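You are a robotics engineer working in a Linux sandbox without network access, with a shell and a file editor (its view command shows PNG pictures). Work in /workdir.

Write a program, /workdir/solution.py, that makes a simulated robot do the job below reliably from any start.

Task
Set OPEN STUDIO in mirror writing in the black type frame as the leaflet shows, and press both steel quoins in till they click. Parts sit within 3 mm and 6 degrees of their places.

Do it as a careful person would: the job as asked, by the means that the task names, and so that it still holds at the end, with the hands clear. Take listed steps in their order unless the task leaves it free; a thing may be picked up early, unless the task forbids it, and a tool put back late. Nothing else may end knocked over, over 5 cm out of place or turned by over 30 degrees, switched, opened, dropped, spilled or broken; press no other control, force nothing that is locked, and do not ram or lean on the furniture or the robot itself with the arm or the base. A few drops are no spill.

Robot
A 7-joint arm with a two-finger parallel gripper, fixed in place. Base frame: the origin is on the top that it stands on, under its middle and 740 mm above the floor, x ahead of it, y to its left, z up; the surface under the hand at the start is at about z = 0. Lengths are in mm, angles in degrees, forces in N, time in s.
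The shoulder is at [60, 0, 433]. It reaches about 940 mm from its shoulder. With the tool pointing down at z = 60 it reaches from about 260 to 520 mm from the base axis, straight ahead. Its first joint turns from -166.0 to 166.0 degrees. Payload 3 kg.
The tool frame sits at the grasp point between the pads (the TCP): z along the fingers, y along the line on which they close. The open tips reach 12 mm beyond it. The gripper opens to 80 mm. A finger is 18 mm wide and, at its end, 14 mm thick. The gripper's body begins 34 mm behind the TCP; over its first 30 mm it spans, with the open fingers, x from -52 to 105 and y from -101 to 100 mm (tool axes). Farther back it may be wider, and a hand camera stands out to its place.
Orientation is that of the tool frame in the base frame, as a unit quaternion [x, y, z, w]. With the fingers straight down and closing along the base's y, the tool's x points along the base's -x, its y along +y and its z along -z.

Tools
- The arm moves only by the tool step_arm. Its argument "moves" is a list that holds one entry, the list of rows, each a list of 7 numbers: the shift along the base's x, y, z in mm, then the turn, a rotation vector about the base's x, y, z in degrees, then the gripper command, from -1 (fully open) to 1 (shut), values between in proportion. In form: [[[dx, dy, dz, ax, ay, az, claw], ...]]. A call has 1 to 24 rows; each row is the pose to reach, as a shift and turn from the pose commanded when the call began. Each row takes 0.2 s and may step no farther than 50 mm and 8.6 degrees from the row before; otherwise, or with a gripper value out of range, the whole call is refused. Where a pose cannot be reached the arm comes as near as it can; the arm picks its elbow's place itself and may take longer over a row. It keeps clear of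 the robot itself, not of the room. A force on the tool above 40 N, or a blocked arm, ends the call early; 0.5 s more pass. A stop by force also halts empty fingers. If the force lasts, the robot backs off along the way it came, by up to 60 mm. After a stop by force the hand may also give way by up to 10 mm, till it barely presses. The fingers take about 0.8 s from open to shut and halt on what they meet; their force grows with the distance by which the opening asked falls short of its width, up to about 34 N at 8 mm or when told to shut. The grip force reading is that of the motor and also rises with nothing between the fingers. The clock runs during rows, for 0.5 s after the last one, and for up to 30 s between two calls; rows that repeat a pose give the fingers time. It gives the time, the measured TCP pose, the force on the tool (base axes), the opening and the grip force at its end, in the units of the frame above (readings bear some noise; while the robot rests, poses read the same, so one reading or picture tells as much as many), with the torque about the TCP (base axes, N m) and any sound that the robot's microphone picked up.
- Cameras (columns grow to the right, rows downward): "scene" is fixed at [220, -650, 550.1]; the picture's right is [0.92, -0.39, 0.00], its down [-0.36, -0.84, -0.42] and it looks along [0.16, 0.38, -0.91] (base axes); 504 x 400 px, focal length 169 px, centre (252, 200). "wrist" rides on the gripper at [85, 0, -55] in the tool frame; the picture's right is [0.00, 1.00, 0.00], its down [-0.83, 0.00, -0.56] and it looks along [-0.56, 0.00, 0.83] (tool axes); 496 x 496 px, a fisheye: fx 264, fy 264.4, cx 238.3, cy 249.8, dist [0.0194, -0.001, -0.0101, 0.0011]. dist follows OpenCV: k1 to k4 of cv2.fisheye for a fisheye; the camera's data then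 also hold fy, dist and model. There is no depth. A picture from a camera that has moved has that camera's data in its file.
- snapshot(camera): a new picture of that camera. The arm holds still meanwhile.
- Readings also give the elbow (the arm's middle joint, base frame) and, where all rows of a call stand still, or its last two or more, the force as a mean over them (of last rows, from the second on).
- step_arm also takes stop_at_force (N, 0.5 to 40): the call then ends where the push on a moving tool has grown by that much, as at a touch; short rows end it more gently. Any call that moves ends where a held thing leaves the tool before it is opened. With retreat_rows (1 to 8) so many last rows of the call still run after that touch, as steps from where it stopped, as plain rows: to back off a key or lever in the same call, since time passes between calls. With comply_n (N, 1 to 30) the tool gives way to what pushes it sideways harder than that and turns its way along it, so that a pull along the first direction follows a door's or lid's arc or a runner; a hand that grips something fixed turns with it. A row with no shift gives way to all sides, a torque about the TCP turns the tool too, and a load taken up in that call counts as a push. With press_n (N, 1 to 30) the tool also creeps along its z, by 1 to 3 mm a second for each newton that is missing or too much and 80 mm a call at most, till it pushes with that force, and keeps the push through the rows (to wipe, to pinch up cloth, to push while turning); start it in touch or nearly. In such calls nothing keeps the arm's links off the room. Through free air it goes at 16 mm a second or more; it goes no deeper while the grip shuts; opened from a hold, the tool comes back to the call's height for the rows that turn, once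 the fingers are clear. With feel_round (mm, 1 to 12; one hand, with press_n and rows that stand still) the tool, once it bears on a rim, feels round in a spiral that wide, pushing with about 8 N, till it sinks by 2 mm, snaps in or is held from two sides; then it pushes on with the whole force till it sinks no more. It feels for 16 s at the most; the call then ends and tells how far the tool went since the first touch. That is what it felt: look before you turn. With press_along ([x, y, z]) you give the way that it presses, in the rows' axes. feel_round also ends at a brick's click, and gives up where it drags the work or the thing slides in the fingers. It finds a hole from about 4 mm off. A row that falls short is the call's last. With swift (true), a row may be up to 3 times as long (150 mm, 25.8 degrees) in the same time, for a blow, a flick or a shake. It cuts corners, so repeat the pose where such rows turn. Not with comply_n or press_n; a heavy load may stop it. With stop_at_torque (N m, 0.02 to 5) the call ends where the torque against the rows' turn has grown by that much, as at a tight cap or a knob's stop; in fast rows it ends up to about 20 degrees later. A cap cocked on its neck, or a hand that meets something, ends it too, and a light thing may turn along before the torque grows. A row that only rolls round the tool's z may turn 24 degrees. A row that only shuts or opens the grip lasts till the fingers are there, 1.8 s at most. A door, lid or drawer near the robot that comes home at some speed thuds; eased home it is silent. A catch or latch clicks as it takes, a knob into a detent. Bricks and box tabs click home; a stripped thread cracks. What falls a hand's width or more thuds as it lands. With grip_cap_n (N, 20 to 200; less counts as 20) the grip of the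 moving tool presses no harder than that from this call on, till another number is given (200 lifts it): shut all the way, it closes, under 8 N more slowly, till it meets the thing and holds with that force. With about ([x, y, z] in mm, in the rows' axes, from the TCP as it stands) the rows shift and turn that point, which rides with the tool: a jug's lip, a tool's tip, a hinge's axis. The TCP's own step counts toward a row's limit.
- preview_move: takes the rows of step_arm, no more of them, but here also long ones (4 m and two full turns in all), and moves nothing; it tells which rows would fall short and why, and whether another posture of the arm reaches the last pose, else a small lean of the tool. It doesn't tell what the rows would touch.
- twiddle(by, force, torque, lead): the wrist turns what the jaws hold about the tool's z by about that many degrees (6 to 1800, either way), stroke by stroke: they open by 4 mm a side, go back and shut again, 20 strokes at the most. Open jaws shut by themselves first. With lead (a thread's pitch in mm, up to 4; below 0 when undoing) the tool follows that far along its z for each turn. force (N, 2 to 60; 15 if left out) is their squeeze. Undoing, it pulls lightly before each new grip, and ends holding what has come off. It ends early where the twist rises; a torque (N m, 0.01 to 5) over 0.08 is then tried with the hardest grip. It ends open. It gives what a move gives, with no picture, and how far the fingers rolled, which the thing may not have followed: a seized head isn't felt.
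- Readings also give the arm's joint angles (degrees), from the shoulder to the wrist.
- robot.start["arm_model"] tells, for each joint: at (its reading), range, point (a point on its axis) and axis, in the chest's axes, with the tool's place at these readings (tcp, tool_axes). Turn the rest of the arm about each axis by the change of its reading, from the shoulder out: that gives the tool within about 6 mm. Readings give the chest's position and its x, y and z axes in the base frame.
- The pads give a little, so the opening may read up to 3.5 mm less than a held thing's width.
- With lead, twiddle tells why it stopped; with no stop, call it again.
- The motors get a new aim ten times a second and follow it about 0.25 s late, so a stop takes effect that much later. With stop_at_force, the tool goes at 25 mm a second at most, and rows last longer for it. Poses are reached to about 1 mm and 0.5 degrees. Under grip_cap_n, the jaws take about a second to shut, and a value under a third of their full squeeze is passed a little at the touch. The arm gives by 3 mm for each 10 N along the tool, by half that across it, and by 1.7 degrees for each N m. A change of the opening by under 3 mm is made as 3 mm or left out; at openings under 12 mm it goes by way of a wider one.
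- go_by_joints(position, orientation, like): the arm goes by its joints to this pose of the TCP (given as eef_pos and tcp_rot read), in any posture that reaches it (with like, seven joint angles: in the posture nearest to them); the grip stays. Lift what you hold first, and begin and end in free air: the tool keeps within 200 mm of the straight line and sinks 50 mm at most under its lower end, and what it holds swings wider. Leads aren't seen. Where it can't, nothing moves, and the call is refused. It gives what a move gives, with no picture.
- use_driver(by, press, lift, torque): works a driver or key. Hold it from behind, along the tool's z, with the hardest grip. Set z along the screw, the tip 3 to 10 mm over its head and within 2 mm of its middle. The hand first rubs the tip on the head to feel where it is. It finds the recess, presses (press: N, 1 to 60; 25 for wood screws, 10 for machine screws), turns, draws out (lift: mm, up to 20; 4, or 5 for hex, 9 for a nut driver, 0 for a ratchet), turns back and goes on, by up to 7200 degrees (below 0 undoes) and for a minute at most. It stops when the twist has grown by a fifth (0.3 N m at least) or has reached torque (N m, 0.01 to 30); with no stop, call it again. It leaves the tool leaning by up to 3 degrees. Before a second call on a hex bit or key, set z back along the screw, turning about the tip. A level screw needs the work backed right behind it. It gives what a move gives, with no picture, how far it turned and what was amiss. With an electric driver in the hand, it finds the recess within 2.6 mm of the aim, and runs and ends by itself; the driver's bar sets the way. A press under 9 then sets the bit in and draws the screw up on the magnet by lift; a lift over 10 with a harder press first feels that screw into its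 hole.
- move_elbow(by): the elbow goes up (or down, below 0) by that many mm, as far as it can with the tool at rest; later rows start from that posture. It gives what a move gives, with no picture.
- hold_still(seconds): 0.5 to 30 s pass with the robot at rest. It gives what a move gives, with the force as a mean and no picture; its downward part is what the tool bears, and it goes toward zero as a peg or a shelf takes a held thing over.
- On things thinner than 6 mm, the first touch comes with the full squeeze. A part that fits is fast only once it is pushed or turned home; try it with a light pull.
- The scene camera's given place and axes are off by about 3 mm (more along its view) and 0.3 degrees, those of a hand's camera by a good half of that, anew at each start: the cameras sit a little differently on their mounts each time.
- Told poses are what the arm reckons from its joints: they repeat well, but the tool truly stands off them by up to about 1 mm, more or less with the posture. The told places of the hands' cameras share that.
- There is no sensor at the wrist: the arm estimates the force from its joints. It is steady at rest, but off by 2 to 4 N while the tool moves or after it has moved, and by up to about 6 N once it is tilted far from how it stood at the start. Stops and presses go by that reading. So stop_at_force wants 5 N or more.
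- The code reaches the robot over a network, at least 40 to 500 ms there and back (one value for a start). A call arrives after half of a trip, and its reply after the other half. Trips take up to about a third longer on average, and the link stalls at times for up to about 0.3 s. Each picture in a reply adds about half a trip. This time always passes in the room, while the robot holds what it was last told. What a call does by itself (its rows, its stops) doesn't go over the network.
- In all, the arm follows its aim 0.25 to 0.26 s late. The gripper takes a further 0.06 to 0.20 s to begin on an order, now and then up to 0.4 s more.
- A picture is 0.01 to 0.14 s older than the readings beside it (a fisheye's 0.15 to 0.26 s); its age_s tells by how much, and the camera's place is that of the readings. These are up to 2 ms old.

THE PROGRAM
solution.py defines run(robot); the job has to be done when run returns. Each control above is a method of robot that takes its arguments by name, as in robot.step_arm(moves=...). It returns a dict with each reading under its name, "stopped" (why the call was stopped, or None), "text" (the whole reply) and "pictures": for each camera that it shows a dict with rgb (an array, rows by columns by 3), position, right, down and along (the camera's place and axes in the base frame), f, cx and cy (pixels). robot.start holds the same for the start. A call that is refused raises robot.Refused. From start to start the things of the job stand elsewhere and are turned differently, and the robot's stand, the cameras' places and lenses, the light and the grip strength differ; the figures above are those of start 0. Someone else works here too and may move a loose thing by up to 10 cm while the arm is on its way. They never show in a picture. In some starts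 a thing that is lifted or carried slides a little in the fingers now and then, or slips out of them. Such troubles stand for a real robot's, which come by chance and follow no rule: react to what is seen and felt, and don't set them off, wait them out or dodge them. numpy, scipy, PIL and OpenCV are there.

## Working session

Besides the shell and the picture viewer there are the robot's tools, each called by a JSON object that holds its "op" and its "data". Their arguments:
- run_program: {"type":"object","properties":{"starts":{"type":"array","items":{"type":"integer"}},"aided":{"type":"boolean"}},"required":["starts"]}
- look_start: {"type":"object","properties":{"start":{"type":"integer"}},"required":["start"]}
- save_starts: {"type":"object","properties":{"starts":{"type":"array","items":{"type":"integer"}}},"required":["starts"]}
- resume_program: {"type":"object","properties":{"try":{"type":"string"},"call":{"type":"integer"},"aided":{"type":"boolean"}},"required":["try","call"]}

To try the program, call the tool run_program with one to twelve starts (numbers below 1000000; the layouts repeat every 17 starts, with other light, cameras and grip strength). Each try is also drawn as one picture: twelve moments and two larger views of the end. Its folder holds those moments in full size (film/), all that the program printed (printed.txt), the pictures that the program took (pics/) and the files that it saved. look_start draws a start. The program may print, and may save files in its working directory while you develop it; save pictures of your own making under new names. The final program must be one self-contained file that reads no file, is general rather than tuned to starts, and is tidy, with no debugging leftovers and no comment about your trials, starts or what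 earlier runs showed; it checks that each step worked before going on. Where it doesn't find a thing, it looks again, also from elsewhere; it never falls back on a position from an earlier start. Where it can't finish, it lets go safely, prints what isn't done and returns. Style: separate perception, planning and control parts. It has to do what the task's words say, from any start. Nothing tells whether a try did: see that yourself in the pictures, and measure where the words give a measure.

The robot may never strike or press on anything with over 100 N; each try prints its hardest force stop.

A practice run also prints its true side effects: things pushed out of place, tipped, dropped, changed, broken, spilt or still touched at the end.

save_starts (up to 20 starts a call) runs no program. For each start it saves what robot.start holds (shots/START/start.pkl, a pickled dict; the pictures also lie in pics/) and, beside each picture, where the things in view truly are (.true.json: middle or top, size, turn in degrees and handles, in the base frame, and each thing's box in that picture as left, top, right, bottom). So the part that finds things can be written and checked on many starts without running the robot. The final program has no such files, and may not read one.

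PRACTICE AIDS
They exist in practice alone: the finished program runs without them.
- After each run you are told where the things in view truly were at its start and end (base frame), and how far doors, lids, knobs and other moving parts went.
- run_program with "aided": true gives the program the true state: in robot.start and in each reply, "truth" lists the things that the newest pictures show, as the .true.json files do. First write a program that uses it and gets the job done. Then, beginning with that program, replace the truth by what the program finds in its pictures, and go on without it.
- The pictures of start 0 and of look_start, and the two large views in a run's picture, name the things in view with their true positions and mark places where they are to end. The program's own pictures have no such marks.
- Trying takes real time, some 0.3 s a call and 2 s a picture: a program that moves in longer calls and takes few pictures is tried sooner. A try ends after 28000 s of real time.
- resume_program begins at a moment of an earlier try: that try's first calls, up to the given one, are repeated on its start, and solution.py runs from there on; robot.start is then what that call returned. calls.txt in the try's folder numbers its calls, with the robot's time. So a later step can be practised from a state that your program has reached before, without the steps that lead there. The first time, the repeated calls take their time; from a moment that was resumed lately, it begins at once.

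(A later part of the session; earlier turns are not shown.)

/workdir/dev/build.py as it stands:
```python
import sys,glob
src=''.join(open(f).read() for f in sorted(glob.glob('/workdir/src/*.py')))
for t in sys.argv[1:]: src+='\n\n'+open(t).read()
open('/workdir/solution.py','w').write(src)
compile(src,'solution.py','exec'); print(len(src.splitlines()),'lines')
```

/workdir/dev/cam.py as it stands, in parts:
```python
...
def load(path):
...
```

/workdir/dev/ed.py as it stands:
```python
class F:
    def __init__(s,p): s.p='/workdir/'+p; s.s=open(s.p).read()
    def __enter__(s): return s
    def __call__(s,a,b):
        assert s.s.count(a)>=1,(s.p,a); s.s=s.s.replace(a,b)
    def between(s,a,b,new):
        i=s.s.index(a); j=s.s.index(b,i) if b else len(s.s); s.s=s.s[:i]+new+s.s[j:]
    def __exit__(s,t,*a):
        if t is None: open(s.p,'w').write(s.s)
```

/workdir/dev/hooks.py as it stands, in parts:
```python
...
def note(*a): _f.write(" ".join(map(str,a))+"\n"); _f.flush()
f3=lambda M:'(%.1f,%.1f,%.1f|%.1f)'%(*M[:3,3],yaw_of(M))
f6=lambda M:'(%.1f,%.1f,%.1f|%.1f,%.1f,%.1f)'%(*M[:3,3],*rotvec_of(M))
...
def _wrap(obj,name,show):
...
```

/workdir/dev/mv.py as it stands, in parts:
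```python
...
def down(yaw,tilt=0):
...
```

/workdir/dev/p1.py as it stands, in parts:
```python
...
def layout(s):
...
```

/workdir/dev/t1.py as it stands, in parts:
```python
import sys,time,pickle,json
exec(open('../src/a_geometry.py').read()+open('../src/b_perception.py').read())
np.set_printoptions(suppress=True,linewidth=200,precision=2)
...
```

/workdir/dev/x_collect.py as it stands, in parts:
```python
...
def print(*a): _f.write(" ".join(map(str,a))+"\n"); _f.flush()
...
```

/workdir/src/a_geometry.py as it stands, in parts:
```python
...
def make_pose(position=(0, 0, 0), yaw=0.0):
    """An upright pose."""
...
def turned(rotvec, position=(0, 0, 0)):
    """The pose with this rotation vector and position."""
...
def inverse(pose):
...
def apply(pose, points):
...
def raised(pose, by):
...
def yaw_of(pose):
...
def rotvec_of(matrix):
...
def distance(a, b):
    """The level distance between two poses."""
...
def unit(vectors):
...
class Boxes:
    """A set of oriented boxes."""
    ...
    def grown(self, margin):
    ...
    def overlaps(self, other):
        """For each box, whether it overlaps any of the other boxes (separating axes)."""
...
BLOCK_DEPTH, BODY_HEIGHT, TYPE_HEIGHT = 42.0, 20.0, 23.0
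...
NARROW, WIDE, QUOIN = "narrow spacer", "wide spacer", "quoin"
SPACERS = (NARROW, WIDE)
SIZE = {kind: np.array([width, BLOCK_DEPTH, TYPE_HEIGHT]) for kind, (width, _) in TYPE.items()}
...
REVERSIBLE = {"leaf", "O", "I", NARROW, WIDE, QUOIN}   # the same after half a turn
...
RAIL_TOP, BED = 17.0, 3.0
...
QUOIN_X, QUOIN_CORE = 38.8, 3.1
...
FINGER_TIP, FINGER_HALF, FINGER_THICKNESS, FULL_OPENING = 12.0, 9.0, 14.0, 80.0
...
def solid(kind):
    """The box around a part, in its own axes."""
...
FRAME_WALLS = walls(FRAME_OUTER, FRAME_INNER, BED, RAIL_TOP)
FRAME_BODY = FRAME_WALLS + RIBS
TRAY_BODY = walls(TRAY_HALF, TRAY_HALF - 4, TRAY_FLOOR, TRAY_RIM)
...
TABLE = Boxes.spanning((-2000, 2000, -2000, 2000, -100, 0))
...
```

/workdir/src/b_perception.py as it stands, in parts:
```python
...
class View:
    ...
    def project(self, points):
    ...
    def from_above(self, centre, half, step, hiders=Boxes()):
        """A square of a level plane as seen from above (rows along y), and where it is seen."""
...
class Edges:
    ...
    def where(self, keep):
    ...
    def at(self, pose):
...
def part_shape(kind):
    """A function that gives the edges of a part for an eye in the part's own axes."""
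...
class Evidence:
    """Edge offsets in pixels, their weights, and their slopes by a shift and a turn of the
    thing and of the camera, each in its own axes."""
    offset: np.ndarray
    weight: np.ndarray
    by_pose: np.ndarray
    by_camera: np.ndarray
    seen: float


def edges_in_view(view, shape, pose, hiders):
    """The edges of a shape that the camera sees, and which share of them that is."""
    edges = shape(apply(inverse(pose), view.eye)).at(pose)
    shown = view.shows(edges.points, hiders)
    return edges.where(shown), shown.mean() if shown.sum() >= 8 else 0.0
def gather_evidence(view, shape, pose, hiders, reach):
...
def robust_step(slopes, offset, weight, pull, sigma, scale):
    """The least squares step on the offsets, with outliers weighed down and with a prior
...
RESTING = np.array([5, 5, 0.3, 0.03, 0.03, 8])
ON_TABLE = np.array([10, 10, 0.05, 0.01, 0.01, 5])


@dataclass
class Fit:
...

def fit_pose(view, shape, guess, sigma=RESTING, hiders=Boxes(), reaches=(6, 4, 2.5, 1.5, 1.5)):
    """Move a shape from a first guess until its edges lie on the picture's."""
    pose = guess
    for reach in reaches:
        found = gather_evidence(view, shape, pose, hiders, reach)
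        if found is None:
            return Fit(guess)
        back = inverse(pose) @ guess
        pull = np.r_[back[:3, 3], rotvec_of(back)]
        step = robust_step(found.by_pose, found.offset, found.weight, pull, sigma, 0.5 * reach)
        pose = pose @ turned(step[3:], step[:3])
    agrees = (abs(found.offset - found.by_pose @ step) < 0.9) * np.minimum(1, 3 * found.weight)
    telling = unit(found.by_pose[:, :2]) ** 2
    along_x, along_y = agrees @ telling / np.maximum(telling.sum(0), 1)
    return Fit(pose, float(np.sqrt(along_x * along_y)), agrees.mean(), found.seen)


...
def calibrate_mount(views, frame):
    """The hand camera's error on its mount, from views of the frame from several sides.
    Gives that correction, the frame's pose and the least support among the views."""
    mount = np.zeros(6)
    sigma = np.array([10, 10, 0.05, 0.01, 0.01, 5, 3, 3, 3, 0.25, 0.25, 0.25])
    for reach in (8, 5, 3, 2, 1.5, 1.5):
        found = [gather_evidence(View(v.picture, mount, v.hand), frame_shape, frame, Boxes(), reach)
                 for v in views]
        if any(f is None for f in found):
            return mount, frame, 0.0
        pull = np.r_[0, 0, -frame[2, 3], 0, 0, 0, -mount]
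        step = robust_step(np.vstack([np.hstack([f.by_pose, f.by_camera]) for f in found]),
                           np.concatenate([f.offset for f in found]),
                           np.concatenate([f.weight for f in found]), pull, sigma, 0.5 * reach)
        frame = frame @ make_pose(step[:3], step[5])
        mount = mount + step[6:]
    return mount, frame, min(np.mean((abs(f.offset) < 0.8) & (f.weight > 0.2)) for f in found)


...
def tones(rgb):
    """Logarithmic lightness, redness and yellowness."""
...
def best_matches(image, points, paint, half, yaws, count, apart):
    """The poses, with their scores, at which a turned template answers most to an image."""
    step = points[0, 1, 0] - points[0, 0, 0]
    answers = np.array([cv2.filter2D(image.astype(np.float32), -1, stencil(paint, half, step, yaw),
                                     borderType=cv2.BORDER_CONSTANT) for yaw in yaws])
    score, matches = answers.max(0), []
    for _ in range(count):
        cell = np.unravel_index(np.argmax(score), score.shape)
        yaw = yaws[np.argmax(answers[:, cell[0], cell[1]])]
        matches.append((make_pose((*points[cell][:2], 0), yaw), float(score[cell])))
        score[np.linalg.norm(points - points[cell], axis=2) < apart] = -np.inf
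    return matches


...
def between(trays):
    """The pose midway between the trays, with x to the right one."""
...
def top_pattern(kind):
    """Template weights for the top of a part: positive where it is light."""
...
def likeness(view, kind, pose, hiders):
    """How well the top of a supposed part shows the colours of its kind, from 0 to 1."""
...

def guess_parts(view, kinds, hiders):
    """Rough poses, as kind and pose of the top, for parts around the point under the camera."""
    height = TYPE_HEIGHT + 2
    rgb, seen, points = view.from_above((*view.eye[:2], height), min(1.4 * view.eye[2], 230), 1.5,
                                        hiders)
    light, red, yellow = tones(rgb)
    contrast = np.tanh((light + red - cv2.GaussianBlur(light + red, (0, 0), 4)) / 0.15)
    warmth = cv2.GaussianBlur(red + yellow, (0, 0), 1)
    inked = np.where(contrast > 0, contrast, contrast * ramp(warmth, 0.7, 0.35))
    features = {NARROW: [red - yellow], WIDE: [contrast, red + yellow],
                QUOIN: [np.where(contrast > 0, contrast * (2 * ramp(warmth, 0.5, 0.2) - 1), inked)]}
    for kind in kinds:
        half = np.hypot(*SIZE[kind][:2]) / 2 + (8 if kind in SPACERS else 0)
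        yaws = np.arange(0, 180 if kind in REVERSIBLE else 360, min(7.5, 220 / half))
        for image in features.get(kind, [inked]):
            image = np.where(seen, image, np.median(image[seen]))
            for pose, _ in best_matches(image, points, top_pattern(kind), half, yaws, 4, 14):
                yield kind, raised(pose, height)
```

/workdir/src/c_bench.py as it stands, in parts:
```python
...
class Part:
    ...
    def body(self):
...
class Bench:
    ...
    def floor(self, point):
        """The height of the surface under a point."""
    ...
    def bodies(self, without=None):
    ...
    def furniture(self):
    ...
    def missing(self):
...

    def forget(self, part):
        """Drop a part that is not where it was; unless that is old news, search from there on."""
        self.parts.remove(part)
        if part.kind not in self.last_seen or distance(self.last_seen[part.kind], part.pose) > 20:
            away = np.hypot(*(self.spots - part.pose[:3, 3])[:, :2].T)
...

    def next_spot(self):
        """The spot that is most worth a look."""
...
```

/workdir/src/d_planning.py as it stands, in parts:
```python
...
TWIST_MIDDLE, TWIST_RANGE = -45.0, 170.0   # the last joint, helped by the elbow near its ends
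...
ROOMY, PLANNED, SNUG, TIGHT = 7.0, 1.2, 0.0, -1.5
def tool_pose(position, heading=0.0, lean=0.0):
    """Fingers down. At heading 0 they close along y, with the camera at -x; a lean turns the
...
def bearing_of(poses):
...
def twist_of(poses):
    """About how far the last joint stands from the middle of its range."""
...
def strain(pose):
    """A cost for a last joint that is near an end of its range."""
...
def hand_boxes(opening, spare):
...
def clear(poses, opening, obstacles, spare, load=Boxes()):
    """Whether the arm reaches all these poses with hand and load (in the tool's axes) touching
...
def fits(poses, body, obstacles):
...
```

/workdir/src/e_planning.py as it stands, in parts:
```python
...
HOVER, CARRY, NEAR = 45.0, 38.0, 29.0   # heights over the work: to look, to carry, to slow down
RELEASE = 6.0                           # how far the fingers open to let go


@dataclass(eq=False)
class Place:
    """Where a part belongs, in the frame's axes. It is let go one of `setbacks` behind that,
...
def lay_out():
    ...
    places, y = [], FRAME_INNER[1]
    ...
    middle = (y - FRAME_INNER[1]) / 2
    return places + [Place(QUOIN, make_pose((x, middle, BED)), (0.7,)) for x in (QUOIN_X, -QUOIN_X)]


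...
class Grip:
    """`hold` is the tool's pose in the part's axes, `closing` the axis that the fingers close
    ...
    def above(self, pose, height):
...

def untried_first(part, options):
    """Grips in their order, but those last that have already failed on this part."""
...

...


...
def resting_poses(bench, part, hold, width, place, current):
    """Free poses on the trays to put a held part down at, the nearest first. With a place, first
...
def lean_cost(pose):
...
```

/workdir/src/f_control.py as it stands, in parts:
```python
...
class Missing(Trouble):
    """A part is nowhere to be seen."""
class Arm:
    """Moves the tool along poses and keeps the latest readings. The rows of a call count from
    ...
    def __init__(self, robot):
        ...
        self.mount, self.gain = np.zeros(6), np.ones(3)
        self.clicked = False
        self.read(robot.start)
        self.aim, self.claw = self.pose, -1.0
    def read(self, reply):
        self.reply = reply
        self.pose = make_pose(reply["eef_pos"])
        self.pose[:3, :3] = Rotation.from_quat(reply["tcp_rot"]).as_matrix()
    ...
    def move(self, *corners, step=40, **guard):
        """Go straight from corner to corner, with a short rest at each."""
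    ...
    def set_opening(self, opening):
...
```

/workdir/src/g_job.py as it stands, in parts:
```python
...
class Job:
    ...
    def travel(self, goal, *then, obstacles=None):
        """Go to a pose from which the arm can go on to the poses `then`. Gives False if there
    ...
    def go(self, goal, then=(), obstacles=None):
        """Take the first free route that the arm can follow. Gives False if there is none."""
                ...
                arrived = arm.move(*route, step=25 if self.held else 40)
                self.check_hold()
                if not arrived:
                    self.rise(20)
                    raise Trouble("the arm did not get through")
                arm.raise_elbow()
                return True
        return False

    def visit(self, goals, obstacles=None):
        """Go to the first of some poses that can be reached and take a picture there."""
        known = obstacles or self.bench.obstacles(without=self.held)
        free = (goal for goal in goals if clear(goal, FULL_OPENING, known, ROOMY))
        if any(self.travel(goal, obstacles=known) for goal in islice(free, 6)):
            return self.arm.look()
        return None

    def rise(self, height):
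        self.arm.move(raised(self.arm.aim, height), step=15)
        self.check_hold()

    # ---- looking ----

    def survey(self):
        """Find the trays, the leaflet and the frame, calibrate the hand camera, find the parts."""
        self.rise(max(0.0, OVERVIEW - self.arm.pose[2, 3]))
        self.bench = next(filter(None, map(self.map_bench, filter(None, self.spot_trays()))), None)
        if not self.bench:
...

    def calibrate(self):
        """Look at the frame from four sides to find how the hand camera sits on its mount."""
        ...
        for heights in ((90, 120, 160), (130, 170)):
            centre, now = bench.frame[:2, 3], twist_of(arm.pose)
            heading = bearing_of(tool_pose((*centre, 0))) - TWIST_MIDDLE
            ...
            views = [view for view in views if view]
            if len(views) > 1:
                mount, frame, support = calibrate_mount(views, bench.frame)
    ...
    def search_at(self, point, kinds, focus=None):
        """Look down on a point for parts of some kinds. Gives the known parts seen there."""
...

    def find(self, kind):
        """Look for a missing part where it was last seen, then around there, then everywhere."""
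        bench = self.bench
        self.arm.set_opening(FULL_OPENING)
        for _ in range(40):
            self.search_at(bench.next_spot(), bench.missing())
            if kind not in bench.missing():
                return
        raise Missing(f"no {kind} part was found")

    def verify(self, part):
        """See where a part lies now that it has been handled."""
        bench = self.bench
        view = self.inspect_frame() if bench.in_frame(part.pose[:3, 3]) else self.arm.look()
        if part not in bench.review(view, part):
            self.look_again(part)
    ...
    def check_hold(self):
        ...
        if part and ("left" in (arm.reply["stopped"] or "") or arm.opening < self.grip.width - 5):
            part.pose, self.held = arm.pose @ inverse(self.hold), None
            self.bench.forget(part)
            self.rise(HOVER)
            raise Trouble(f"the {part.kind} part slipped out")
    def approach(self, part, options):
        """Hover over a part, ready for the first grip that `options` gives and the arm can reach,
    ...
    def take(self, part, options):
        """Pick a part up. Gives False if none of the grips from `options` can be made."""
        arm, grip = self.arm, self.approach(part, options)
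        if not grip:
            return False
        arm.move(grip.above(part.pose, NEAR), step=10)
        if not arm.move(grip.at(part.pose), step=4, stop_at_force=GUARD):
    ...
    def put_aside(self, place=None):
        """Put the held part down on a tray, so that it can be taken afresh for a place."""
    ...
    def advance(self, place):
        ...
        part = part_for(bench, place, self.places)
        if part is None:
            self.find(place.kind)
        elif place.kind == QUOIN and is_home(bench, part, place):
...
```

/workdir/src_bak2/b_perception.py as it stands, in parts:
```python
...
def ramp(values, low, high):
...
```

View /workdir/v/a.png

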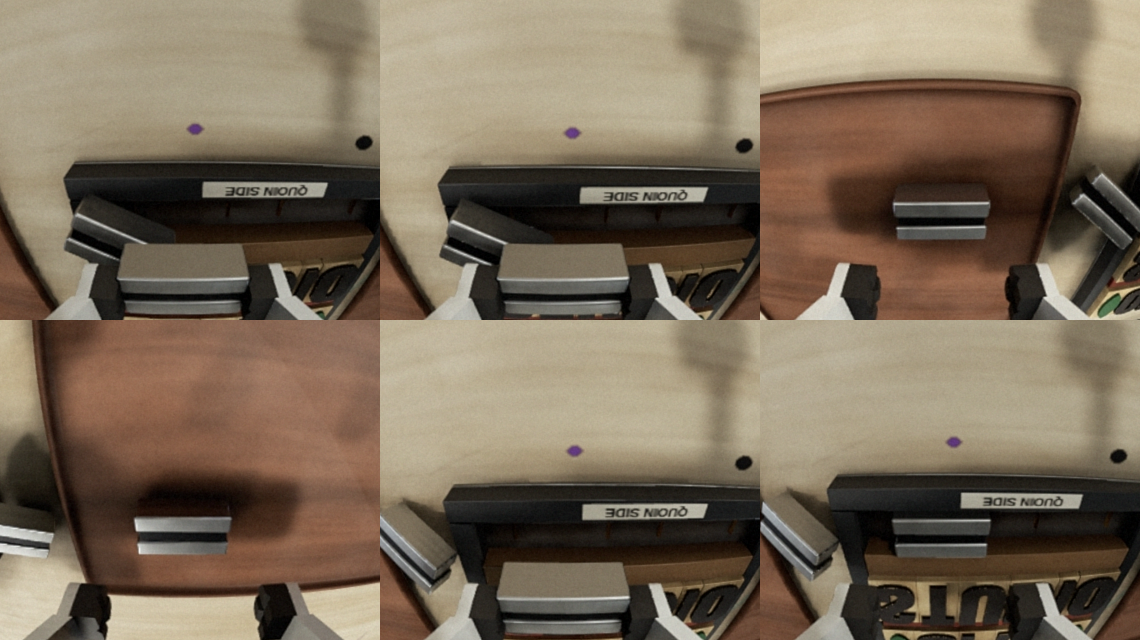

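```bash
cd /workdir && for d in runs/0[12]*; do [ -f $d/dev.txt ] && awk -v r=${d#runs/} '/left the tool/{print r, $1,$2,$3,$4, "| prev", p} /^[0-9]+  [0-9]+s/{p=$2" "$3" "$4}' $d/dev.txt; done | cut -c1-140; ls -d runs/0[12]* | wc -l; grep -l "== place 1[0-5]" runs/*/dev.txt | wc -l; python3 - <<'E'
import pickle
L=pickle.load(open('/workdir/runs/025_start108/log.pkl','rb'))
print([t for t in L[-1]['truth'] if 'block' not in t['name']])
E
```

```text
018_start81 85 158s take 198.7,315.0,59.0 | prev 156s take 198.6,315.3,21.1
024_start108 124 182s take 240.8,297.7,58.9 | prev 180s take 240.9,298.7,21.0
024_start108 1830 1232s take 268.6,328.0,58.6 | prev 1230s take 268.9,328.2,20.7
024_start158 316 526s take 394.8,-119.6,63.2 | prev 524s take 394.3,-120.2,25.7
026_start201 539 843s go F66.4,-51.2,60.7 | prev 843s go F68.6,-51.1,61.9
026_start205 300 449s go 327.8,333.8,57.2 | prev 447s take 164.5,342.4,58.5
55
33
[{'name': 'type frame', 'centre': [473.0, 309.0, 9.0], 'size': [186.0, 164.0, 17.0], 'yaw': -79.0, 'tilt': 0, 'foot_top_z': [0.0, 17.0]}, {'name': 'narrow spacer bar', 'centre': [494.0, 312.0, 11.0], 'size': [158.0, 12.0, 16.0], 'yaw': 101.0, 'tilt': 0, 'foot_top_z': [3.0, 20.0]}, {'name': 'wide spacer bar', 'centre': [439.0, 303.0, 11.0], 'size': [158.0, 16.0, 16.0], 'yaw': 101.0, 'tilt': 0, 'foot_top_z': [3.0, 20.0]}, {'name': 'spring quoin', 'centre': [425.0, 260.0, 12.0], 'size': [46.0, 24.0, 18.0], 'yaw': -80.0, 'tilt': 0, 'foot_top_z': [3.0, 21.0]}]
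```

```bash
cd /workdir && python3 - <<'E'
exec(open('/workdir/dev/ed.py').read())
with F('src/e_planning.py') as f:
    f("Place(QUOIN, make_pose((x, middle, BED)), (0.7,)) for x in (QUOIN_X, -QUOIN_X)]","Place(QUOIN, make_pose((x, middle, BED)), (0.7, 0.7, -0.1, 1.5))\n                     for x in (QUOIN_X, -QUOIN_X)]")
    f('''def untried_first(''','''def rescuing_grips(bench, part):
    """Grips that take a part which lies askew, the best first."""
    size, obstacles, found = SIZE[part.kind], bench.obstacles(without=part), []
    shifts = (0, -30, 30) if part.kind in SPACERS else (0, -8, 8)
    for axis, side, lean, back, shift, play in product((0, 1), (0, 180), range(-45, 61, 5),
                                                       (-4, 0, 5, 10), shifts, (7, 4)):
        middle = np.array([shift * axis, shift * (1 - axis), size[2] / 2])
        hold = tool_pose(middle, side + 90 * (1 - axis), lean) @ make_pose((0, 0, -back))
        cost = (lean_cost(part.pose @ hold) / 5 + 25 * max(0, lean - LOWEST_CAMERA) + 3 * abs(lean)
                + 15 * abs(back) + 400 * abs(shift) / size[1 - axis] - 50 * play
                + strain(part.pose @ hold))
        if size[axis] + 2 * play <= FULL_OPENING:
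            found.append(Grip(hold, axis, size[axis], size[axis] + 2 * play, 0, 0, False, cost))
    found.sort(key=lambda grip: grip.cost)
    return (grip for spare, grip in product((PLANNED, TIGHT), found)
            if clear(column(grip.at(part.pose), HOVER), grip.opening, obstacles, spare))


def toppling_hold(kind, grip):
    """The tool's pose in the axes of the upright part at which to let it go. Where the hand
    cannot lean that far, the part is left on an edge, from which it topples onto its foot."""
    toward = unit(grip.hold[:3, 0] * (1, 1, 0))
    excess = max(0.0, np.degrees(np.arcsin(-grip.hold[2, 0])) - LOWEST_CAMERA)
    edge = make_pose(-toward * SIZE[kind] / 2)
    return edge @ turned(excess * np.cross(toward, (0, 0, 1))) @ inverse(edge) @ grip.hold


def untried_first(''')
    f('''RELEASE = 6.0                           # how far the fingers open to let go
''','''RELEASE = 6.0                           # how far the fingers open to let go
LOWEST_CAMERA = 10.0                    # how far the hand can lean its camera toward the table
''')
with F('src/b_perception.py') as f:
    f.between('def fit_pose(','    telling =','''def fit_pose(views, shape, guess, sigma=RESTING, hiders=Boxes(), reaches=(6, 4, 2.5, 1.5, 1.5)):
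    """Move a shape from a first guess until its edges lie on those of some pictures."""
    pose = guess
    for reach in reaches:
        found = [gather_evidence(view, shape, pose, hiders, reach) for view in views]
        if not any(found):
            return Fit(guess)
        found = Evidence.join(list(filter(None, found)))
        back = inverse(pose) @ guess
        pull = np.r_[back[:3, 3], rotvec_of(back)]
        step = robust_step(found.by_pose, found.offset, found.weight, pull, sigma, 0.5 * reach)
        pose = pose @ turned(step[3:], step[:3])
    agrees = (abs(found.offset - found.by_pose @ step) < 0.9) * np.minimum(1, 3 * found.weight)
''')
    f('''    by_camera: np.ndarray
    seen: float
''','''    by_camera: np.ndarray
    seen: float

    @classmethod
    def join(cls, sets):
        *arrays, seen = zip(*[vars(evidence).values() for evidence in sets])
        return cls(*map(np.concatenate, arrays), max(seen))
''')
    f('fit_pose(view, ','fit_pose([view], ')
    f('''        if any(f is None for f in found):
            return mount, frame, 0.0
        pull = np.r_[0, 0, -frame[2, 3], 0, 0, 0, -mount]
        step = robust_step(np.vstack([np.hstack([f.by_pose, f.by_camera]) for f in found]),
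                           np.concatenate([f.offset for f in found]),
                           np.concatenate([f.weight for f in found]), pull, sigma, 0.5 * reach)
''','''        if not all(found):
            return mount, frame, 0.0
        joint, pull = Evidence.join(found), np.r_[0, 0, -frame[2, 3], 0, 0, 0, -mount]
        step = robust_step(np.hstack([joint.by_pose, joint.by_camera]), joint.offset, joint.weight,
                           pull, sigma, 0.5 * reach)
''')
    f('''ON_TABLE = np.array([10, 10, 0.05, 0.01, 0.01, 5])
''','''ON_TABLE = np.array([10, 10, 0.05, 0.01, 0.01, 5])
FALLEN = np.array([4, 4, 4, 10, 10, 10])
''')
    f.between('def guess_parts(',None,'''def top_features(rgb, kind, blur):
    """Images in which the top of a part of this kind looks like its template."""
    light, red, yellow = tones(rgb)
    contrast = np.tanh((light + red - cv2.GaussianBlur(light + red, (0, 0), blur)) / 0.15)
    warmth = cv2.GaussianBlur(red + yellow, (0, 0), 1)
    inked = np.where(contrast > 0, contrast, contrast * ramp(warmth, 0.7, 0.35))
    steel = np.where(contrast > 0, contrast * (2 * ramp(warmth, 0.5, 0.2) - 1), inked)
    return {NARROW: [red - yellow], WIDE: [contrast, red + yellow],
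            QUOIN: [steel]}.get(kind, [inked])


def template_span(kind, coarseness):
    """Half the size of a part's template, and the turns at which to try it."""
    half = np.hypot(*SIZE[kind][:2]) / 2 + (8 if kind in SPACERS else 0)
    return half, np.arange(0, 180 if kind in REVERSIBLE else 360, coarseness * min(7.5, 220 / half))


def guess_parts(view, kinds, hiders):
    """Rough poses, as kind and pose of the top, for parts around the point under the camera."""
    height = TYPE_HEIGHT + 2
    rgb, seen, points = view.from_above((*view.eye[:2], height), min(1.4 * view.eye[2], 230), 1.5,
                                        hiders)
    for kind in kinds:
        for image in top_features(rgb, kind, 4):
            image = np.where(seen, image, np.median(image[seen]))
            for pose, _ in best_matches(image, points, top_pattern(kind), *template_span(kind, 1),
                                        4, 14):
                yield kind, raised(pose, height)


def facing(view, pose):
    """How squarely a camera looks on the top of something at this pose, from 0 to 1."""
    return ramp(unit(view.eye - pose[:3, 3]) @ pose[:3, 2], 0.25, 0.6)


def guess_fallen(views, kind, point):
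    """Rough poses, the best first, for a part that lies at any tilt near a point. For each tilt,
    the views are laid over each other on a stack of planes, and the part's top is sought there."""
    half, yaws = template_span(kind, 2)
    images = [top_features(view.rgb, kind, 10)[-1].astype(np.float32) for view in views]
    line, levels = np.arange(-50 - half, 50 + half, 2), np.arange(-60, 61, 5)
    stack = np.stack(np.meshgrid(levels, line, line, indexing="ij")[::-1], -1).reshape(-1, len(line), 3)
    sheet = 2.0 * np.dstack(np.meshgrid(range(len(line)), range(len(stack))))
    step, guesses = 6 if kind in SPACERS else 18, []
    for tilt in step * np.arange(3 if kind in SPACERS else 6):
        for turn in np.linspace(0, 360, round(360 / step * np.sin(np.radians(tilt))) or 1, False):
            axes = make_pose((*point[:2], 28), turn) @ turned((tilt, 0, 0))
            points, weights = apply(axes, stack), [facing(view, axes) for view in views]
            blend = sum((weight * cv2.remap(image, view.project(points).astype(np.float32), None,
                                            cv2.INTER_LINEAR)
                         for view, image, weight in zip(views, images, weights) if weight),
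                        np.zeros(points.shape[:2]))
            blend *= (abs(points[..., 2] - 28) < 34) / max(sum(weights), 1)
            for pose, score in best_matches(blend, sheet, top_pattern(kind), half, yaws, 6, 14):
                column, row = np.round(pose[:2, 3] / 2).astype(int)
                top = make_pose(stack[row, column] - (0, 0, min(SIZE[kind][2], 21.5)), yaw_of(pose))
                guesses.append((score, axes @ top))
    return [pose for _, pose in sorted(guesses, key=lambda guess: -guess[0])]
''')
    f('''        matches.append((make_pose((*points[cell][:2], 0), yaw), float(score[cell])))''','''        matches.append((make_pose((*points[cell][:2], 0), yaw), float(score[cell])))''')
with F('src/c_bench.py') as f:
    f('fit_pose(view, ','fit_pose([view], ')
    f('''    def forget(self, part):''','''    def locate_fallen(self, views, kind):
        """A missing part at any tilt near where it was last seen, or None."""
        hiders = self.furniture() + (FRAME_BODY.at(self.frame) + self.bodies()).grown(-1)
        solids = TABLE + FRAME_WALLS.at(self.frame) + self.bodies()

        def has_room(pose, slack):
            return not solid(kind).grown(-slack).at(pose).overlaps(solids).any()

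        finds, guesses = [], guess_fallen(views, kind, self.last_seen[kind][:3, 3])
        for guess in islice((guess for guess in guesses if has_room(guess, 6)), 30):
            good = [view for view in views if facing(view, guess)]
            fit = fit_pose(good, part_shape(kind), guess, FALLEN, hiders, (7, 5, 3, 2, 1.5, 1.5))
            if fit.seen > 0.5 and has_room(fit.pose, 3):
                alike = max(likeness(view, kind, fit.pose, hiders) for view in good)
                finds.append(Part(kind, fit.pose, fit.support * alike))
        return max((part for part in finds if part.quality > 0.4), default=None,
                   key=lambda part: part.quality)

    def rests(self, pose):
        """Whether a part at this pose stands on the surface under it."""
        return (pose[2, 2] > np.cos(np.radians(5))
                and abs(pose[2, 3] - self.floor(pose[:3, 3])) < 2.5)

    def settled(self, pose):
        """The upright pose on the surface under a pose."""
        return make_pose((*pose[:2, 3], self.floor(pose[:3, 3])), yaw_of(pose))

    def forget(self, part):''')
with F('src/f_control.py') as f:
    f('''        self.clicked = False
        self.read(robot.start)''','''        self.clicked, self.pose = False, None
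        self.read(robot.start)''')
    f('''        self.reply = reply
        self.pose = make''','''        self.reply, self.came_from = reply, self.pose
        self.pose = make''')
with F('src/g_job.py') as f:
    f('fit_pose(view, ','fit_pose([view], ')
    f.between('''            centre, now = bench.frame[:2, 3]''','''            if len(views) > 1:''','''            views = self.look_round(bench.frame[:3, 3], heights)
''')
    f('''    def calibrate(self):''','''    def look_round(self, point, heights, aside=0.0):
        """Views of a point from up to four sides, with the tool `aside` from it."""
        now = twist_of(self.arm.pose)
        heading = bearing_of(tool_pose(point)) - TWIST_MIDDLE
        twists = sorted((-135, -45, 45, 135),
                        key=lambda twist: (abs(twist - now) > 45, twist * np.sign(now)))
        views = [self.visit([tool_pose((*point[:2], z), heading - twist) @ make_pose((aside, 0, 0))
                             for z in heights]) for twist in twists]
        return [view for view in views if view]

    def calibrate(self):''')
    f.between('''    def find(self, kind):''','''    def verify(''','''    def find(self, kind):
        """Look for a missing part where it was last seen, then around there, then everywhere."""
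        bench = self.bench
        for attempt in range(40):
            self.arm.set_opening(FULL_OPENING)
            if attempt % 8 == 0:
                for fallen in set(bench.missing()) & set(bench.last_seen):
                    self.rescue(fallen, (15, 35, -10, 55, 0)[attempt // 8])
            else:
                self.search_at(bench.next_spot(), bench.missing())
            if kind not in bench.missing():
                return
        raise Missing(f"no {kind} part was found")

''')
    f('''            part.pose, self.held = arm.pose @ inverse(self.hold), None
            self.bench.forget(part)
''','''            overrun = unit((arm.pose - arm.came_from)[:3, 3]) * min(45, distance(arm.pose, arm.came_from))
            part.pose, self.held = make_pose(-overrun) @ arm.pose @ inverse(self.hold), None
            self.bench.forget(part)
''')
    f('''        arm, grip = self.arm, self.approach(part, options)
        if not grip:
            return False
        arm.move(grip.above(part.pose, NEAR), step=10)''','''        grip = self.approach(part, options)
        if grip:
            self.grasp(part, grip)
        return bool(grip)

    def grasp(self, part, grip):
        """Come down on a part, shut the fingers on it and lift it."""
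        arm = self.arm
        arm.move(grip.above(part.pose, NEAR), step=10)''')
    f('''        self.check_hold()
        return True

    def let_go(self):''','''        self.check_hold()

    def rescue(self, kind, aside):
        """Look for a part that may have fallen. If it lies askew, stand it upright on a tray."""
        arm, bench = self.arm, self.bench
        views = self.look_round(bench.last_seen[kind][:3, 3], (85, 110, 140, 180), aside)
        part = bench.locate_fallen(views, kind) if views else None
        if not part:
            return
        bench.parts.append(part)
        if bench.rests(part.pose):
            part.pose = bench.settled(part.pose)
            return
        try:
            for grip in islice(rescuing_grips(bench, part), 8):
                arm.set_opening(grip.opening)
                if self.travel(grip.above(part.pose, HOVER), grip.at(part.pose)):
                    self.grasp(part, grip)
                    self.hold = toppling_hold(kind, grip)
                    self.put_aside()
                    break
        finally:
            if part in bench.parts and part is not self.held and not bench.rests(part.pose):
                bench.forget(part)

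    def let_go(self):''')
    f('''        pose, self.held = arm.pose @ inverse(self.hold), None
        part.pose = make_pose((*pose[:2, 3], self.bench.floor(pose[:3, 3])), yaw_of(pose))
''','''        part.pose, self.held = self.bench.settled(arm.pose @ inverse(self.hold)), None
''')
    f('''        if part is None:
            self.find(place.kind)''','''        if part is None or place.kind in bench.missing():
            self.find(place.kind)''')
E
cat > dev/x_drop.py <<'E'
# practice only: let go of some carried parts on purpose, log what follows
import random
_R=random.Random(); DROPS=Counter(); _follow=Arm.follow
def _clutter(j,pose):
    b=j.bench; part=pose@inverse(j.hold); probe=solid(j.held.kind).grown((-2,-2,0)).at(make_pose((*part[:2,3],8),yaw_of(part)))
    return probe.overlaps(b.bodies(without=j.held)+FRAME_WALLS.at(b.frame)+TRAY_BODY.at(b.trays)).any()
def follow(arm,poses,**guard):
    j=JOB[0]
    if j.held and sys._getframe(2).f_code.co_name=='go' and len(poses)>3 and not DROPS[j.held.kind] and _R.random()<globals().get('P_DROP',.6) and j.held.kind not in globals().get('NODROP',()):
        c=[i for i in range(1,len(poses)-1) if _clutter(j,poses[i]) and poses[i][2,3]<75]
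        if c:
            i=_R.choice(c); DROPS[j.held.kind]+=1; _follow(arm,poses[:i+1]); note('DROP',j.held.kind,f3(poses[i]@inverse(j.hold)))
            keep=arm.claw; arm.claw=float(np.clip(1-2*(j.grip.width+16)/80,-1,1)); _follow(arm,[arm.aim]*2); _follow(arm,poses[i+1:i+3]); arm.reply=dict(arm.reply,stopped='left'); return False
    return _follow(arm,poses,**guard)
Arm.follow=follow
def _lf(r,b,views,kind):
    t=[t for t in LOG[-1]['truth'] or [] if t['tilt']>2 or t['foot_top_z'][0]>7]
    note('FALLEN',kind,len(views),'snap',len(LOG)-1,r and (f6(r.pose),'tilt %.0f q %.2f'%(np.degrees(np.arccos(r.pose[2,2])),r.quality)),'TRUE',[(x['name'][:9],x['centre'],x['tilt']) for x in t])
    LOG[-1]['fallen']=(kind,len(views),b.last_seen[kind])
_wrap(Bench,'locate_fallen',_lf)
_gr=Job.grasp
def _grasp(j,part,g):
    if part.pose[2,2]<.9999: note('   RESCUE lean rel %.0f world %.0f axis %d'%(np.degrees(np.arcsin(-g.hold[2,0])),np.degrees(np.arccos(-g.at(part.pose)[2,2])),g.closing))
    _gr(j,part,g)
Job.grasp=_grasp
E
python3 dev/build.py dev/hooks.py dev/x_drop.py; cat > dev/t2.py <<'E'
exec(open('/workdir/dev/p1.py').read().split("if __name__")[0])
B=layout(1)
for kind,rv in [('O',(90,0,0)),('O',(0,90,0)),('I',(0,90,0)),('T',(30,0,0)),('T',(0,-40,0)),(QUOIN,(90,0,0))]:
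    p=Part(kind,make_pose((620,120,0),30)@turned(rv)); b=p.body(); p.pose=raised(p.pose,-(b.centre[0,2]-abs(b.axes[0,2])@b.half[0])); B.parts=[p]
    t=time.time(); g=next(rescuing_grips(B,p),None)
    if not g: print(kind,rv,None); continue
    h=toppling_hold(kind,g); true=h@inverse(g.hold); b=solid(kind).at(true)
    print(kind,rv,'rel %.0f world %.0f'%(np.degrees(np.arcsin(-g.hold[2,0])),np.degrees(np.arccos(-g.at(p.pose)[2,2]))),g.hold[:3,3],'put lean %.0f tilt %.0f low %.1f'%(np.degrees(np.arcsin(-h[2,0])),np.degrees(np.arccos(min(1,true[2,2]))),b.centre[0,2]-abs(b.axes[0,2])@b.half[0]),next(resting_poses(B,p,h,g.width,None,g.at(p.pose)),None) is not None,'%.1fs'%(time.time()-t))
E
OMP_NUM_THREADS=1 python3 dev/t2.py
```

```text
2158 lines
O (90, 0, 0) rel 30 world 60 [ 0.   10.5  15.83] put lean 10 tilt 20 low -0.0 True 0.5s
O (0, 90, 0) rel 45 world 45 [-3.54  0.   15.04] put lean 10 tilt 35 low 0.0 True 0.3s
I (0, 90, 0) rel 45 world 45 [-11.54   0.    15.04] put lean 10 tilt 35 low 0.0 True 0.3s
T (30, 0, 0) rel -30 world 0 [ 0.   0.  11.5] put lean -30 tilt 0 low 0.0 False 1.2s
T (0, -40, 0) rel -40 world nan [ 0.   0.  11.5] put lean -40 tilt 0 low 0.0 False 1.1s
quoin (90, 0, 0) rel 40 world 50 [0. 8. 9.] put lean 10 tilt 30 low 0.0 True 0.4s/workdir/dev/t2.py:8: RuntimeWarning: invalid value encountered in arccos
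  print(kind,rv,'rel %.0f world %.0f'%(np.degrees(np.arcsin(-g.hold[2,0])),np.degrees(np.arccos(-g.at(p.pose)[2,2]))),g.hold[:3,3],'put lean %.0f tilt %.0f low %.1f'%(np.degrees(np.arcsin(-h[2,0])),np.degrees(np.arccos(min(1,true[2,2]))),b.centre[0,2]-abs(b.axes[0,2])@b.half[0]),next(resting_poses(B,p,h,g.width,None,g.at(p.pose)),None) is not None,'%.1fs'%(time.time()-t))
```

```bash
cd /workdir && python3 - <<'E'
exec(open('/workdir/dev/ed.py').read())
with F('src/e_planning.py') as f:
    f('LOWEST_CAMERA = 10.0','LOWEST_CAMERA = 22.0')
    f.between('def rescuing_grips(','def toppling_hold','''def rescuing_grips(bench, part):
    """Grips that take a part which lies askew and can stand it upright again, the best first."""
    size, obstacles, found = SIZE[part.kind], bench.obstacles(without=part), []
    shifts = (0, -30, 30) if part.kind in SPACERS else (0, -8, 8)
    for axis, side, lean, back, shift, play in product((0, 1), (0, 180), range(-45, 61, 5),
                                                       (0, 4, 8, 12), shifts, (7, 4)):
        middle = np.array([shift * axis, shift * (1 - axis), size[2] / 2])
        hold = tool_pose(middle, side + 90 * (1 - axis), lean) @ make_pose((0, 0, -back))
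        at, opening = part.pose @ hold, size[axis] + 2 * play
        cost = (lean_of(at) ** 2 / 4 + strain(at) + 25 * max(0, lean - LOWEST_CAMERA) + 3 * abs(lean)
                + 20 * back + 800 * abs(shift) / size[1 - axis] - 50 * play)
        if opening <= FULL_OPENING:
            found.append(Grip(hold, axis, size[axis], opening, 0, 0, False, cost))
    found.sort(key=lambda grip: grip.cost)
    return (grip for spare, grip in product((PLANNED, TIGHT), found)
            if clear(column(grip.at(part.pose), HOVER), grip.opening, obstacles, spare)
            and fits(raised(toppling_hold(part.kind, grip), -1), hand_boxes(0, PLANNED), TABLE))


''')
    f('''def lean_cost(pose):
    return 1500 * np.hypot(*pose[:2, 2])
''','')
    f('lean_cost(top)','25 * lean_of(top)')
    f.s=f.s.rstrip('\n')+'\n'
with F('src/g_job.py') as f:
    f('lean_cost(way[0])','25 * lean_of(way[0])')
with F('src/d_planning.py') as f:
    f('''def wrist_of(poses):''','''def lean_of(pose):
    """The angle between the fingers and straight down."""
    return np.degrees(np.arctan2(np.hypot(*pose[:2, 2]), -pose[2, 2]))


def wrist_of(poses):''')
E
OMP_NUM_THREADS=1 python3 dev/t2.py 2>/dev/null; python3 dev/build.py dev/hooks.py dev/x_drop.py
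```

```text
O (90, 0, 0) rel 40 world 50 [ 0.   0.  11.5] put lean 22 tilt 18 low 0.0 True 0.1s
O (0, 90, 0) rel 45 world 45 [-2.83  0.   14.33] put lean 22 tilt 23 low 0.0 True 0.1s
I (0, 90, 0) rel 55 world 35 [-9.83  0.   18.38] put lean 22 tilt 33 low 0.0 True 0.1s
T (30, 0, 0) rel -25 world 5 [ 0.    3.38 18.75] put lean -25 tilt 0 low -0.0 True 0.1s
T (0, -40, 0) rel -35 world 5 [ 4.59  0.   18.05] put lean -35 tilt 0 low -0.0 True 0.1s
quoin (90, 0, 0) rel 45 world 45 [ 0.    5.66 14.66] put lean 22 tilt 23 low 0.0 True 0.1s
2160 lines
```

```bash
cd /workdir && python3 - <<'E'
exec(open('/workdir/dev/ed.py').read())
with F('src/e_planning.py') as f:
    f.between('''        cost = (lean_of(at) ** 2''','''        if opening <= FULL_OPENING:
            found.append(Grip(hold, axis, size[axis], opening, 0''','''        teeter = max(0, lean - LOWEST_CAMERA) / np.degrees(np.arctan2(size[1 - axis], size[2]))
        cost = (lean_of(at) ** 2 / 4 + strain(at) + 1500 * teeter ** 2 + 3 * abs(lean) + 20 * back
                + 800 * abs(shift) / size[1 - axis] - 50 * play)
''')
E
OMP_NUM_THREADS=1 python3 dev/t2.py 2>/dev/null; python3 dev/build.py dev/hooks.py dev/x_drop.py
```

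```text
O (90, 0, 0) rel 45 world 45 [ 0.   0.  11.5] put lean 22 tilt 23 low -0.0 True 0.2s
O (0, 90, 0) rel 45 world 45 [-2.83  0.   14.33] put lean 22 tilt 23 low 0.0 True 0.3s
I (0, 90, 0) rel 45 world 45 [-10.83   0.    14.33] put lean 22 tilt 23 low 0.0 True 0.2s
T (30, 0, 0) rel 30 world 0 [ 0.    2.   14.96] put lean 22 tilt 8 low 0.0 True 0.1s
T (0, -40, 0) rel -35 world 5 [ 4.59  0.   18.05] put lean -35 tilt 0 low -0.0 True 0.1s
quoin (90, 0, 0) rel 45 world 45 [ 0.    5.66 14.66] put lean 22 tilt 23 low 0.0 True 0.2s
2161 lines
```

{"op": "run_program", "data": {"starts": [222,221,230,227], "aided": true}}

```text
start 222: the program ran to its end; ended at 672 s after 432 calls; force stops 0; side effects: none; picture: runs/027_start222/film.png
truly, at the start (base frame, mm): type frame middle [457.0, 306.0, 9.0], turned 61.0 degrees; leaf block middle [280.0, 315.0, 17.0], turned 0.0 degrees; letter o block middle [200.0, 315.0, 17.0], turned -1.0 degrees; letter p block middle [200.0, 235.0, 17.0], turned -4.0 degrees; letter e block middle [280.0, 395.0, 17.0], turned 4.0 degrees; letter n block middle [200.0, 395.0, 17.0], turned -5.0 degrees; leaf block middle [643.0, 233.0, 17.0], turned 1.0 degrees; letter s block middle [280.0, 235.0, 17.0], turned 4.0 degrees; letter t block middle [120.0, 315.0, 17.0], turned -4.0 degrees; letter u block middle [703.0, 234.0, 17.0], turned 2.0 degrees; letter d block middle [120.0, 395.0, 17.0], turned 1.0 degrees; letter i block middle [96.0, 254.0, 17.0], turned 55.0 degrees; letter o block middle [743.0, 142.0, 12.0], turned 101.0 degrees; narrow spacer bar middle [706.0, 299.0, 13.0], turned 1.0 degrees; wide spacer bar middle [705.0, 349.0, 13.0], turned 1.0 degrees; spring quoin middle [649.0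, 403.0, 14.0], turned 1.0 degrees
truly, at the end (base frame, mm): type frame middle [449.0, 277.0, 9.0], turned 61.0 degrees; leaf block middle [440.0, 360.0, 15.0], turned 61.0 degrees; letter o block middle [428.0, 336.0, 15.0], turned -119.0 degrees; letter p block middle [414.0, 310.0, 15.0], turned 61.0 degrees; letter e block middle [351.0, 347.0, 21.0], turned 10.0 degrees; letter n block middle [200.0, 395.0, 17.0], turned -5.0 degrees; leaf block middle [643.0, 233.0, 17.0], turned 1.0 degrees; letter s block middle [280.0, 235.0, 17.0], turned 4.0 degrees; letter t block middle [120.0, 315.0, 17.0], turned -4.0 degrees; letter u block middle [703.0, 234.0, 17.0], turned 2.0 degrees; letter d block middle [120.0, 395.0, 17.0], turned 1.0 degrees; letter i block middle [96.0, 254.0, 17.0], turned 55.0 degrees; letter o block middle [743.0, 142.0, 12.0], turned 101.0 degrees; narrow spacer bar middle [706.0, 299.0, 13.0], turned 1.0 degrees; wide spacer bar middle [705.0, 349.0, 13.0], turned 1.0 degrees; spring quoin middle [649.0, 403.0, 14.0], turned 1.0 degrees
Stopped: no E part was found.
Not done: E, N, leaf, narrow spacer, S, T, U, D, I, O, wide spacer, quoin, quoin

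start 221: the program ran to its end; ended at 671 s after 376 calls; force stops 0; side effects: none; picture: runs/027_start221/film.png
truly, at the start (base frame, mm): type frame middle [311.0, -456.0, 9.0], turned -89.0 degrees; leaf block middle [321.0, -280.0, 17.0], turned -90.0 degrees; letter o block middle [321.0, -200.0, 17.0], turned -91.0 degrees; letter p block middle [241.0, -201.0, 17.0], turned -94.0 degrees; letter e block middle [401.0, -280.0, 17.0], turned -86.0 degrees; letter n block middle [401.0, -200.0, 17.0], turned -95.0 degrees; leaf block middle [230.0, -640.0, 17.0], turned -90.0 degrees; letter s block middle [241.0, -281.0, 17.0], turned -86.0 degrees; letter t block middle [321.0, -120.0, 17.0], turned -94.0 degrees; letter u block middle [105.0, -710.0, 12.0], turned 114.0 degrees; letter d block middle [401.0, -120.0, 17.0], turned -89.0 degrees; letter i block middle [165.0, -210.0, 12.0], turned 157.0 degrees; letter o block middle [230.0, -760.0, 17.0], turned -91.0 degrees; narrow spacer bar middle [295.0, -705.0, 13.0], turned -90.0 degrees; wide spacer bar middle [345.0, -705.0, 13.0], turned -90.0 degrees; spring quoin middle [400.0, -650.0, 14.0], turned -90.0 degrees
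truly, at the end (base frame, mm): type frame middle [311.0, -456.0, 9.0], turned -89.0 degrees; leaf block middle [360.0, -524.0, 15.0], turned -89.0 degrees; letter o block middle [360.0, -497.0, 15.0], turned -89.0 degrees; letter p block middle [299.0, -291.0, 26.0], turned -98.0 degrees; letter e block middle [401.0, -280.0, 17.0], turned -86.0 degrees; letter n block middle [401.0, -200.0, 17.0], turned -95.0 degrees; leaf block middle [230.0, -640.0, 17.0], turned -90.0 degrees; letter s block middle [241.0, -281.0, 17.0], turned -86.0 degrees; letter t block middle [321.0, -120.0, 17.0], turned -94.0 degrees; letter u block middle [105.0, -710.0, 12.0], turned 114.0 degrees; letter d block middle [401.0, -120.0, 17.0], turned -89.0 degrees; letter i block middle [165.0, -210.0, 12.0], turned 157.0 degrees; letter o block middle [230.0, -760.0, 17.0], turned -91.0 degrees; narrow spacer bar middle [295.0, -705.0, 13.0], turned -90.0 degrees; wide spacer bar middle [345.0, -705.0, 13.0], turned -90.0 degrees; spring quoin middle [400.0, -650.0, 14.0], turned -90.0 degrees
Stopped: no P part was found.
Not done: P, E, N, leaf, narrow spacer, S, T, U, D, I, O, wide spacer, quoin, quoin

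start 230: the program ran to its end; ended at 1014 s after 480 calls; force stops 0; side effects: none; picture: runs/027_start230/film.png
truly, at the start (base frame, mm): type frame middle [451.0, -36.0, 9.0], turned 49.0 degrees; leaf block middle [350.0, 96.0, 17.0], turned -45.0 degrees; letter o block middle [293.0, 152.0, 17.0], turned -46.0 degrees; letter p block middle [244.0, 83.0, 17.0], turned 176.0 degrees; letter e block middle [407.0, 152.0, 17.0], turned -41.0 degrees; letter n block middle [350.0, 209.0, 17.0], turned -50.0 degrees; leaf block middle [545.0, -219.0, 17.0], turned -45.0 degrees; letter s block middle [293.0, 39.0, 17.0], turned -41.0 degrees; letter t block middle [237.0, 209.0, 17.0], turned -49.0 degrees; letter u block middle [526.0, -339.0, 12.0], turned 21.0 degrees; letter d block middle [293.0, 265.0, 17.0], turned -44.0 degrees; letter i block middle [211.0, 140.0, 17.0], turned 26.0 degrees; letter o block middle [660.0, -307.0, 17.0], turned -97.0 degrees; narrow spacer bar middle [636.0, -219.0, 13.0], turned -45.0 degrees; wide spacer bar middle [672.0, -184.0, 13.0], turned -45.0 degrees; spring quoin middle [672.0, -106.0, 14.0], turned -45.0 degrees
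truly, at the end (base frame, mm): type frame middle [451.0, -36.0, 9.0], turned 49.0 degrees; leaf block middle [460.0, 47.0, 15.0], turned -131.0 degrees; letter o block middle [442.0, 26.0, 15.0], turned -131.0 degrees; letter p block middle [422.0, 4.0, 15.0], turned 49.0 degrees; letter e block middle [439.0, 37.0, 37.0], turned 16.0 degrees; letter n block middle [350.0, 209.0, 17.0], turned -50.0 degrees; leaf block middle [545.0, -219.0, 17.0], turned -45.0 degrees; letter s block middle [293.0, 39.0, 17.0], turned -41.0 degrees; letter t block middle [237.0, 209.0, 17.0], turned -49.0 degrees; letter u block middle [526.0, -339.0, 12.0], turned 21.0 degrees; letter d block middle [293.0, 265.0, 17.0], turned -44.0 degrees; letter i block middle [211.0, 140.0, 17.0], turned 26.0 degrees; letter o block middle [660.0, -307.0, 17.0], turned -97.0 degrees; narrow spacer bar middle [636.0, -219.0, 13.0], turned -45.0 degrees; wide spacer bar middle [672.0, -184.0, 13.0], turned -45.0 degrees; spring quoin middle [672.0, -106.0, 14.0], turned -45.0 degrees
Stopped: no E part was found.
Not done: O, E, N, leaf, narrow spacer, S, T, U, D, I, O, wide spacer, quoin, quoin

start 227: the program ran to its end; ended at 775 s after 482 calls; force stops 0; side effects: none; picture: runs/027_start227/film.png
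truly, at the start (base frame, mm): type frame middle [473.0, 308.0, 9.0], turned -79.0 degrees; leaf block middle [289.0, 330.0, 17.0], turned 3.0 degrees; letter o block middle [209.0, 325.0, 17.0], turned 2.0 degrees; letter p block middle [178.0, 265.0, 17.0], turned -15.0 degrees; letter e block middle [285.0, 409.0, 17.0], turned 7.0 degrees; letter n block middle [205.0, 405.0, 17.0], turned -2.0 degrees; leaf block middle [640.0, 230.0, 17.0], turned 0.0 degrees; letter s block middle [293.0, 250.0, 17.0], turned 7.0 degrees; letter t block middle [129.0, 321.0, 17.0], turned -1.0 degrees; letter u block middle [700.0, 230.0, 17.0], turned 1.0 degrees; letter d block middle [125.0, 401.0, 17.0], turned 4.0 degrees; letter i block middle [108.0, 233.0, 17.0], turned -81.0 degrees; letter o block middle [728.0, 120.0, 12.0], turned 72.0 degrees; narrow spacer bar middle [705.0, 295.0, 13.0], turned 0.0 degrees; wide spacer bar middle [705.0, 345.0, 13.0], turned 0.0 degrees; spring quoin middle [650.0, 400.0, 14.0], turned 0.0 degrees
truly, at the end (base frame, mm): type frame middle [473.0, 308.0, 9.0], turned -79.0 degrees; leaf block middle [532.0, 249.0, 15.0], turned -79.0 degrees; letter o block middle [527.0, 276.0, 15.0], turned -79.0 degrees; letter p block middle [522.0, 305.0, 15.0], turned -79.0 degrees; letter e block middle [347.0, 373.0, 11.0], turned -13.0 degrees; letter n block middle [205.0, 405.0, 17.0], turned -2.0 degrees; leaf block middle [640.0, 230.0, 17.0], turned 0.0 degrees; letter s block middle [293.0, 250.0, 17.0], turned 7.0 degrees; letter t block middle [129.0, 321.0, 17.0], turned -1.0 degrees; letter u block middle [700.0, 230.0, 17.0], turned 1.0 degrees; letter d block middle [125.0, 401.0, 17.0], turned 4.0 degrees; letter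 i block middle [108.0, 233.0, 17.0], turned -81.0 degrees; letter o block middle [728.0, 120.0, 12.0], turned 72.0 degrees; narrow spacer bar middle [705.0, 295.0, 13.0], turned 0.0 degrees; wide spacer bar middle [705.0, 345.0, 13.0], turned 0.0 degrees; spring quoin middle [650.0, 400.0, 14.0], turned 0.0 degrees
Stopped: no E part was found.
Not done: E, N, leaf, narrow spacer, S, T, U, D, I, O, wide spacer, quoin, quoin
```

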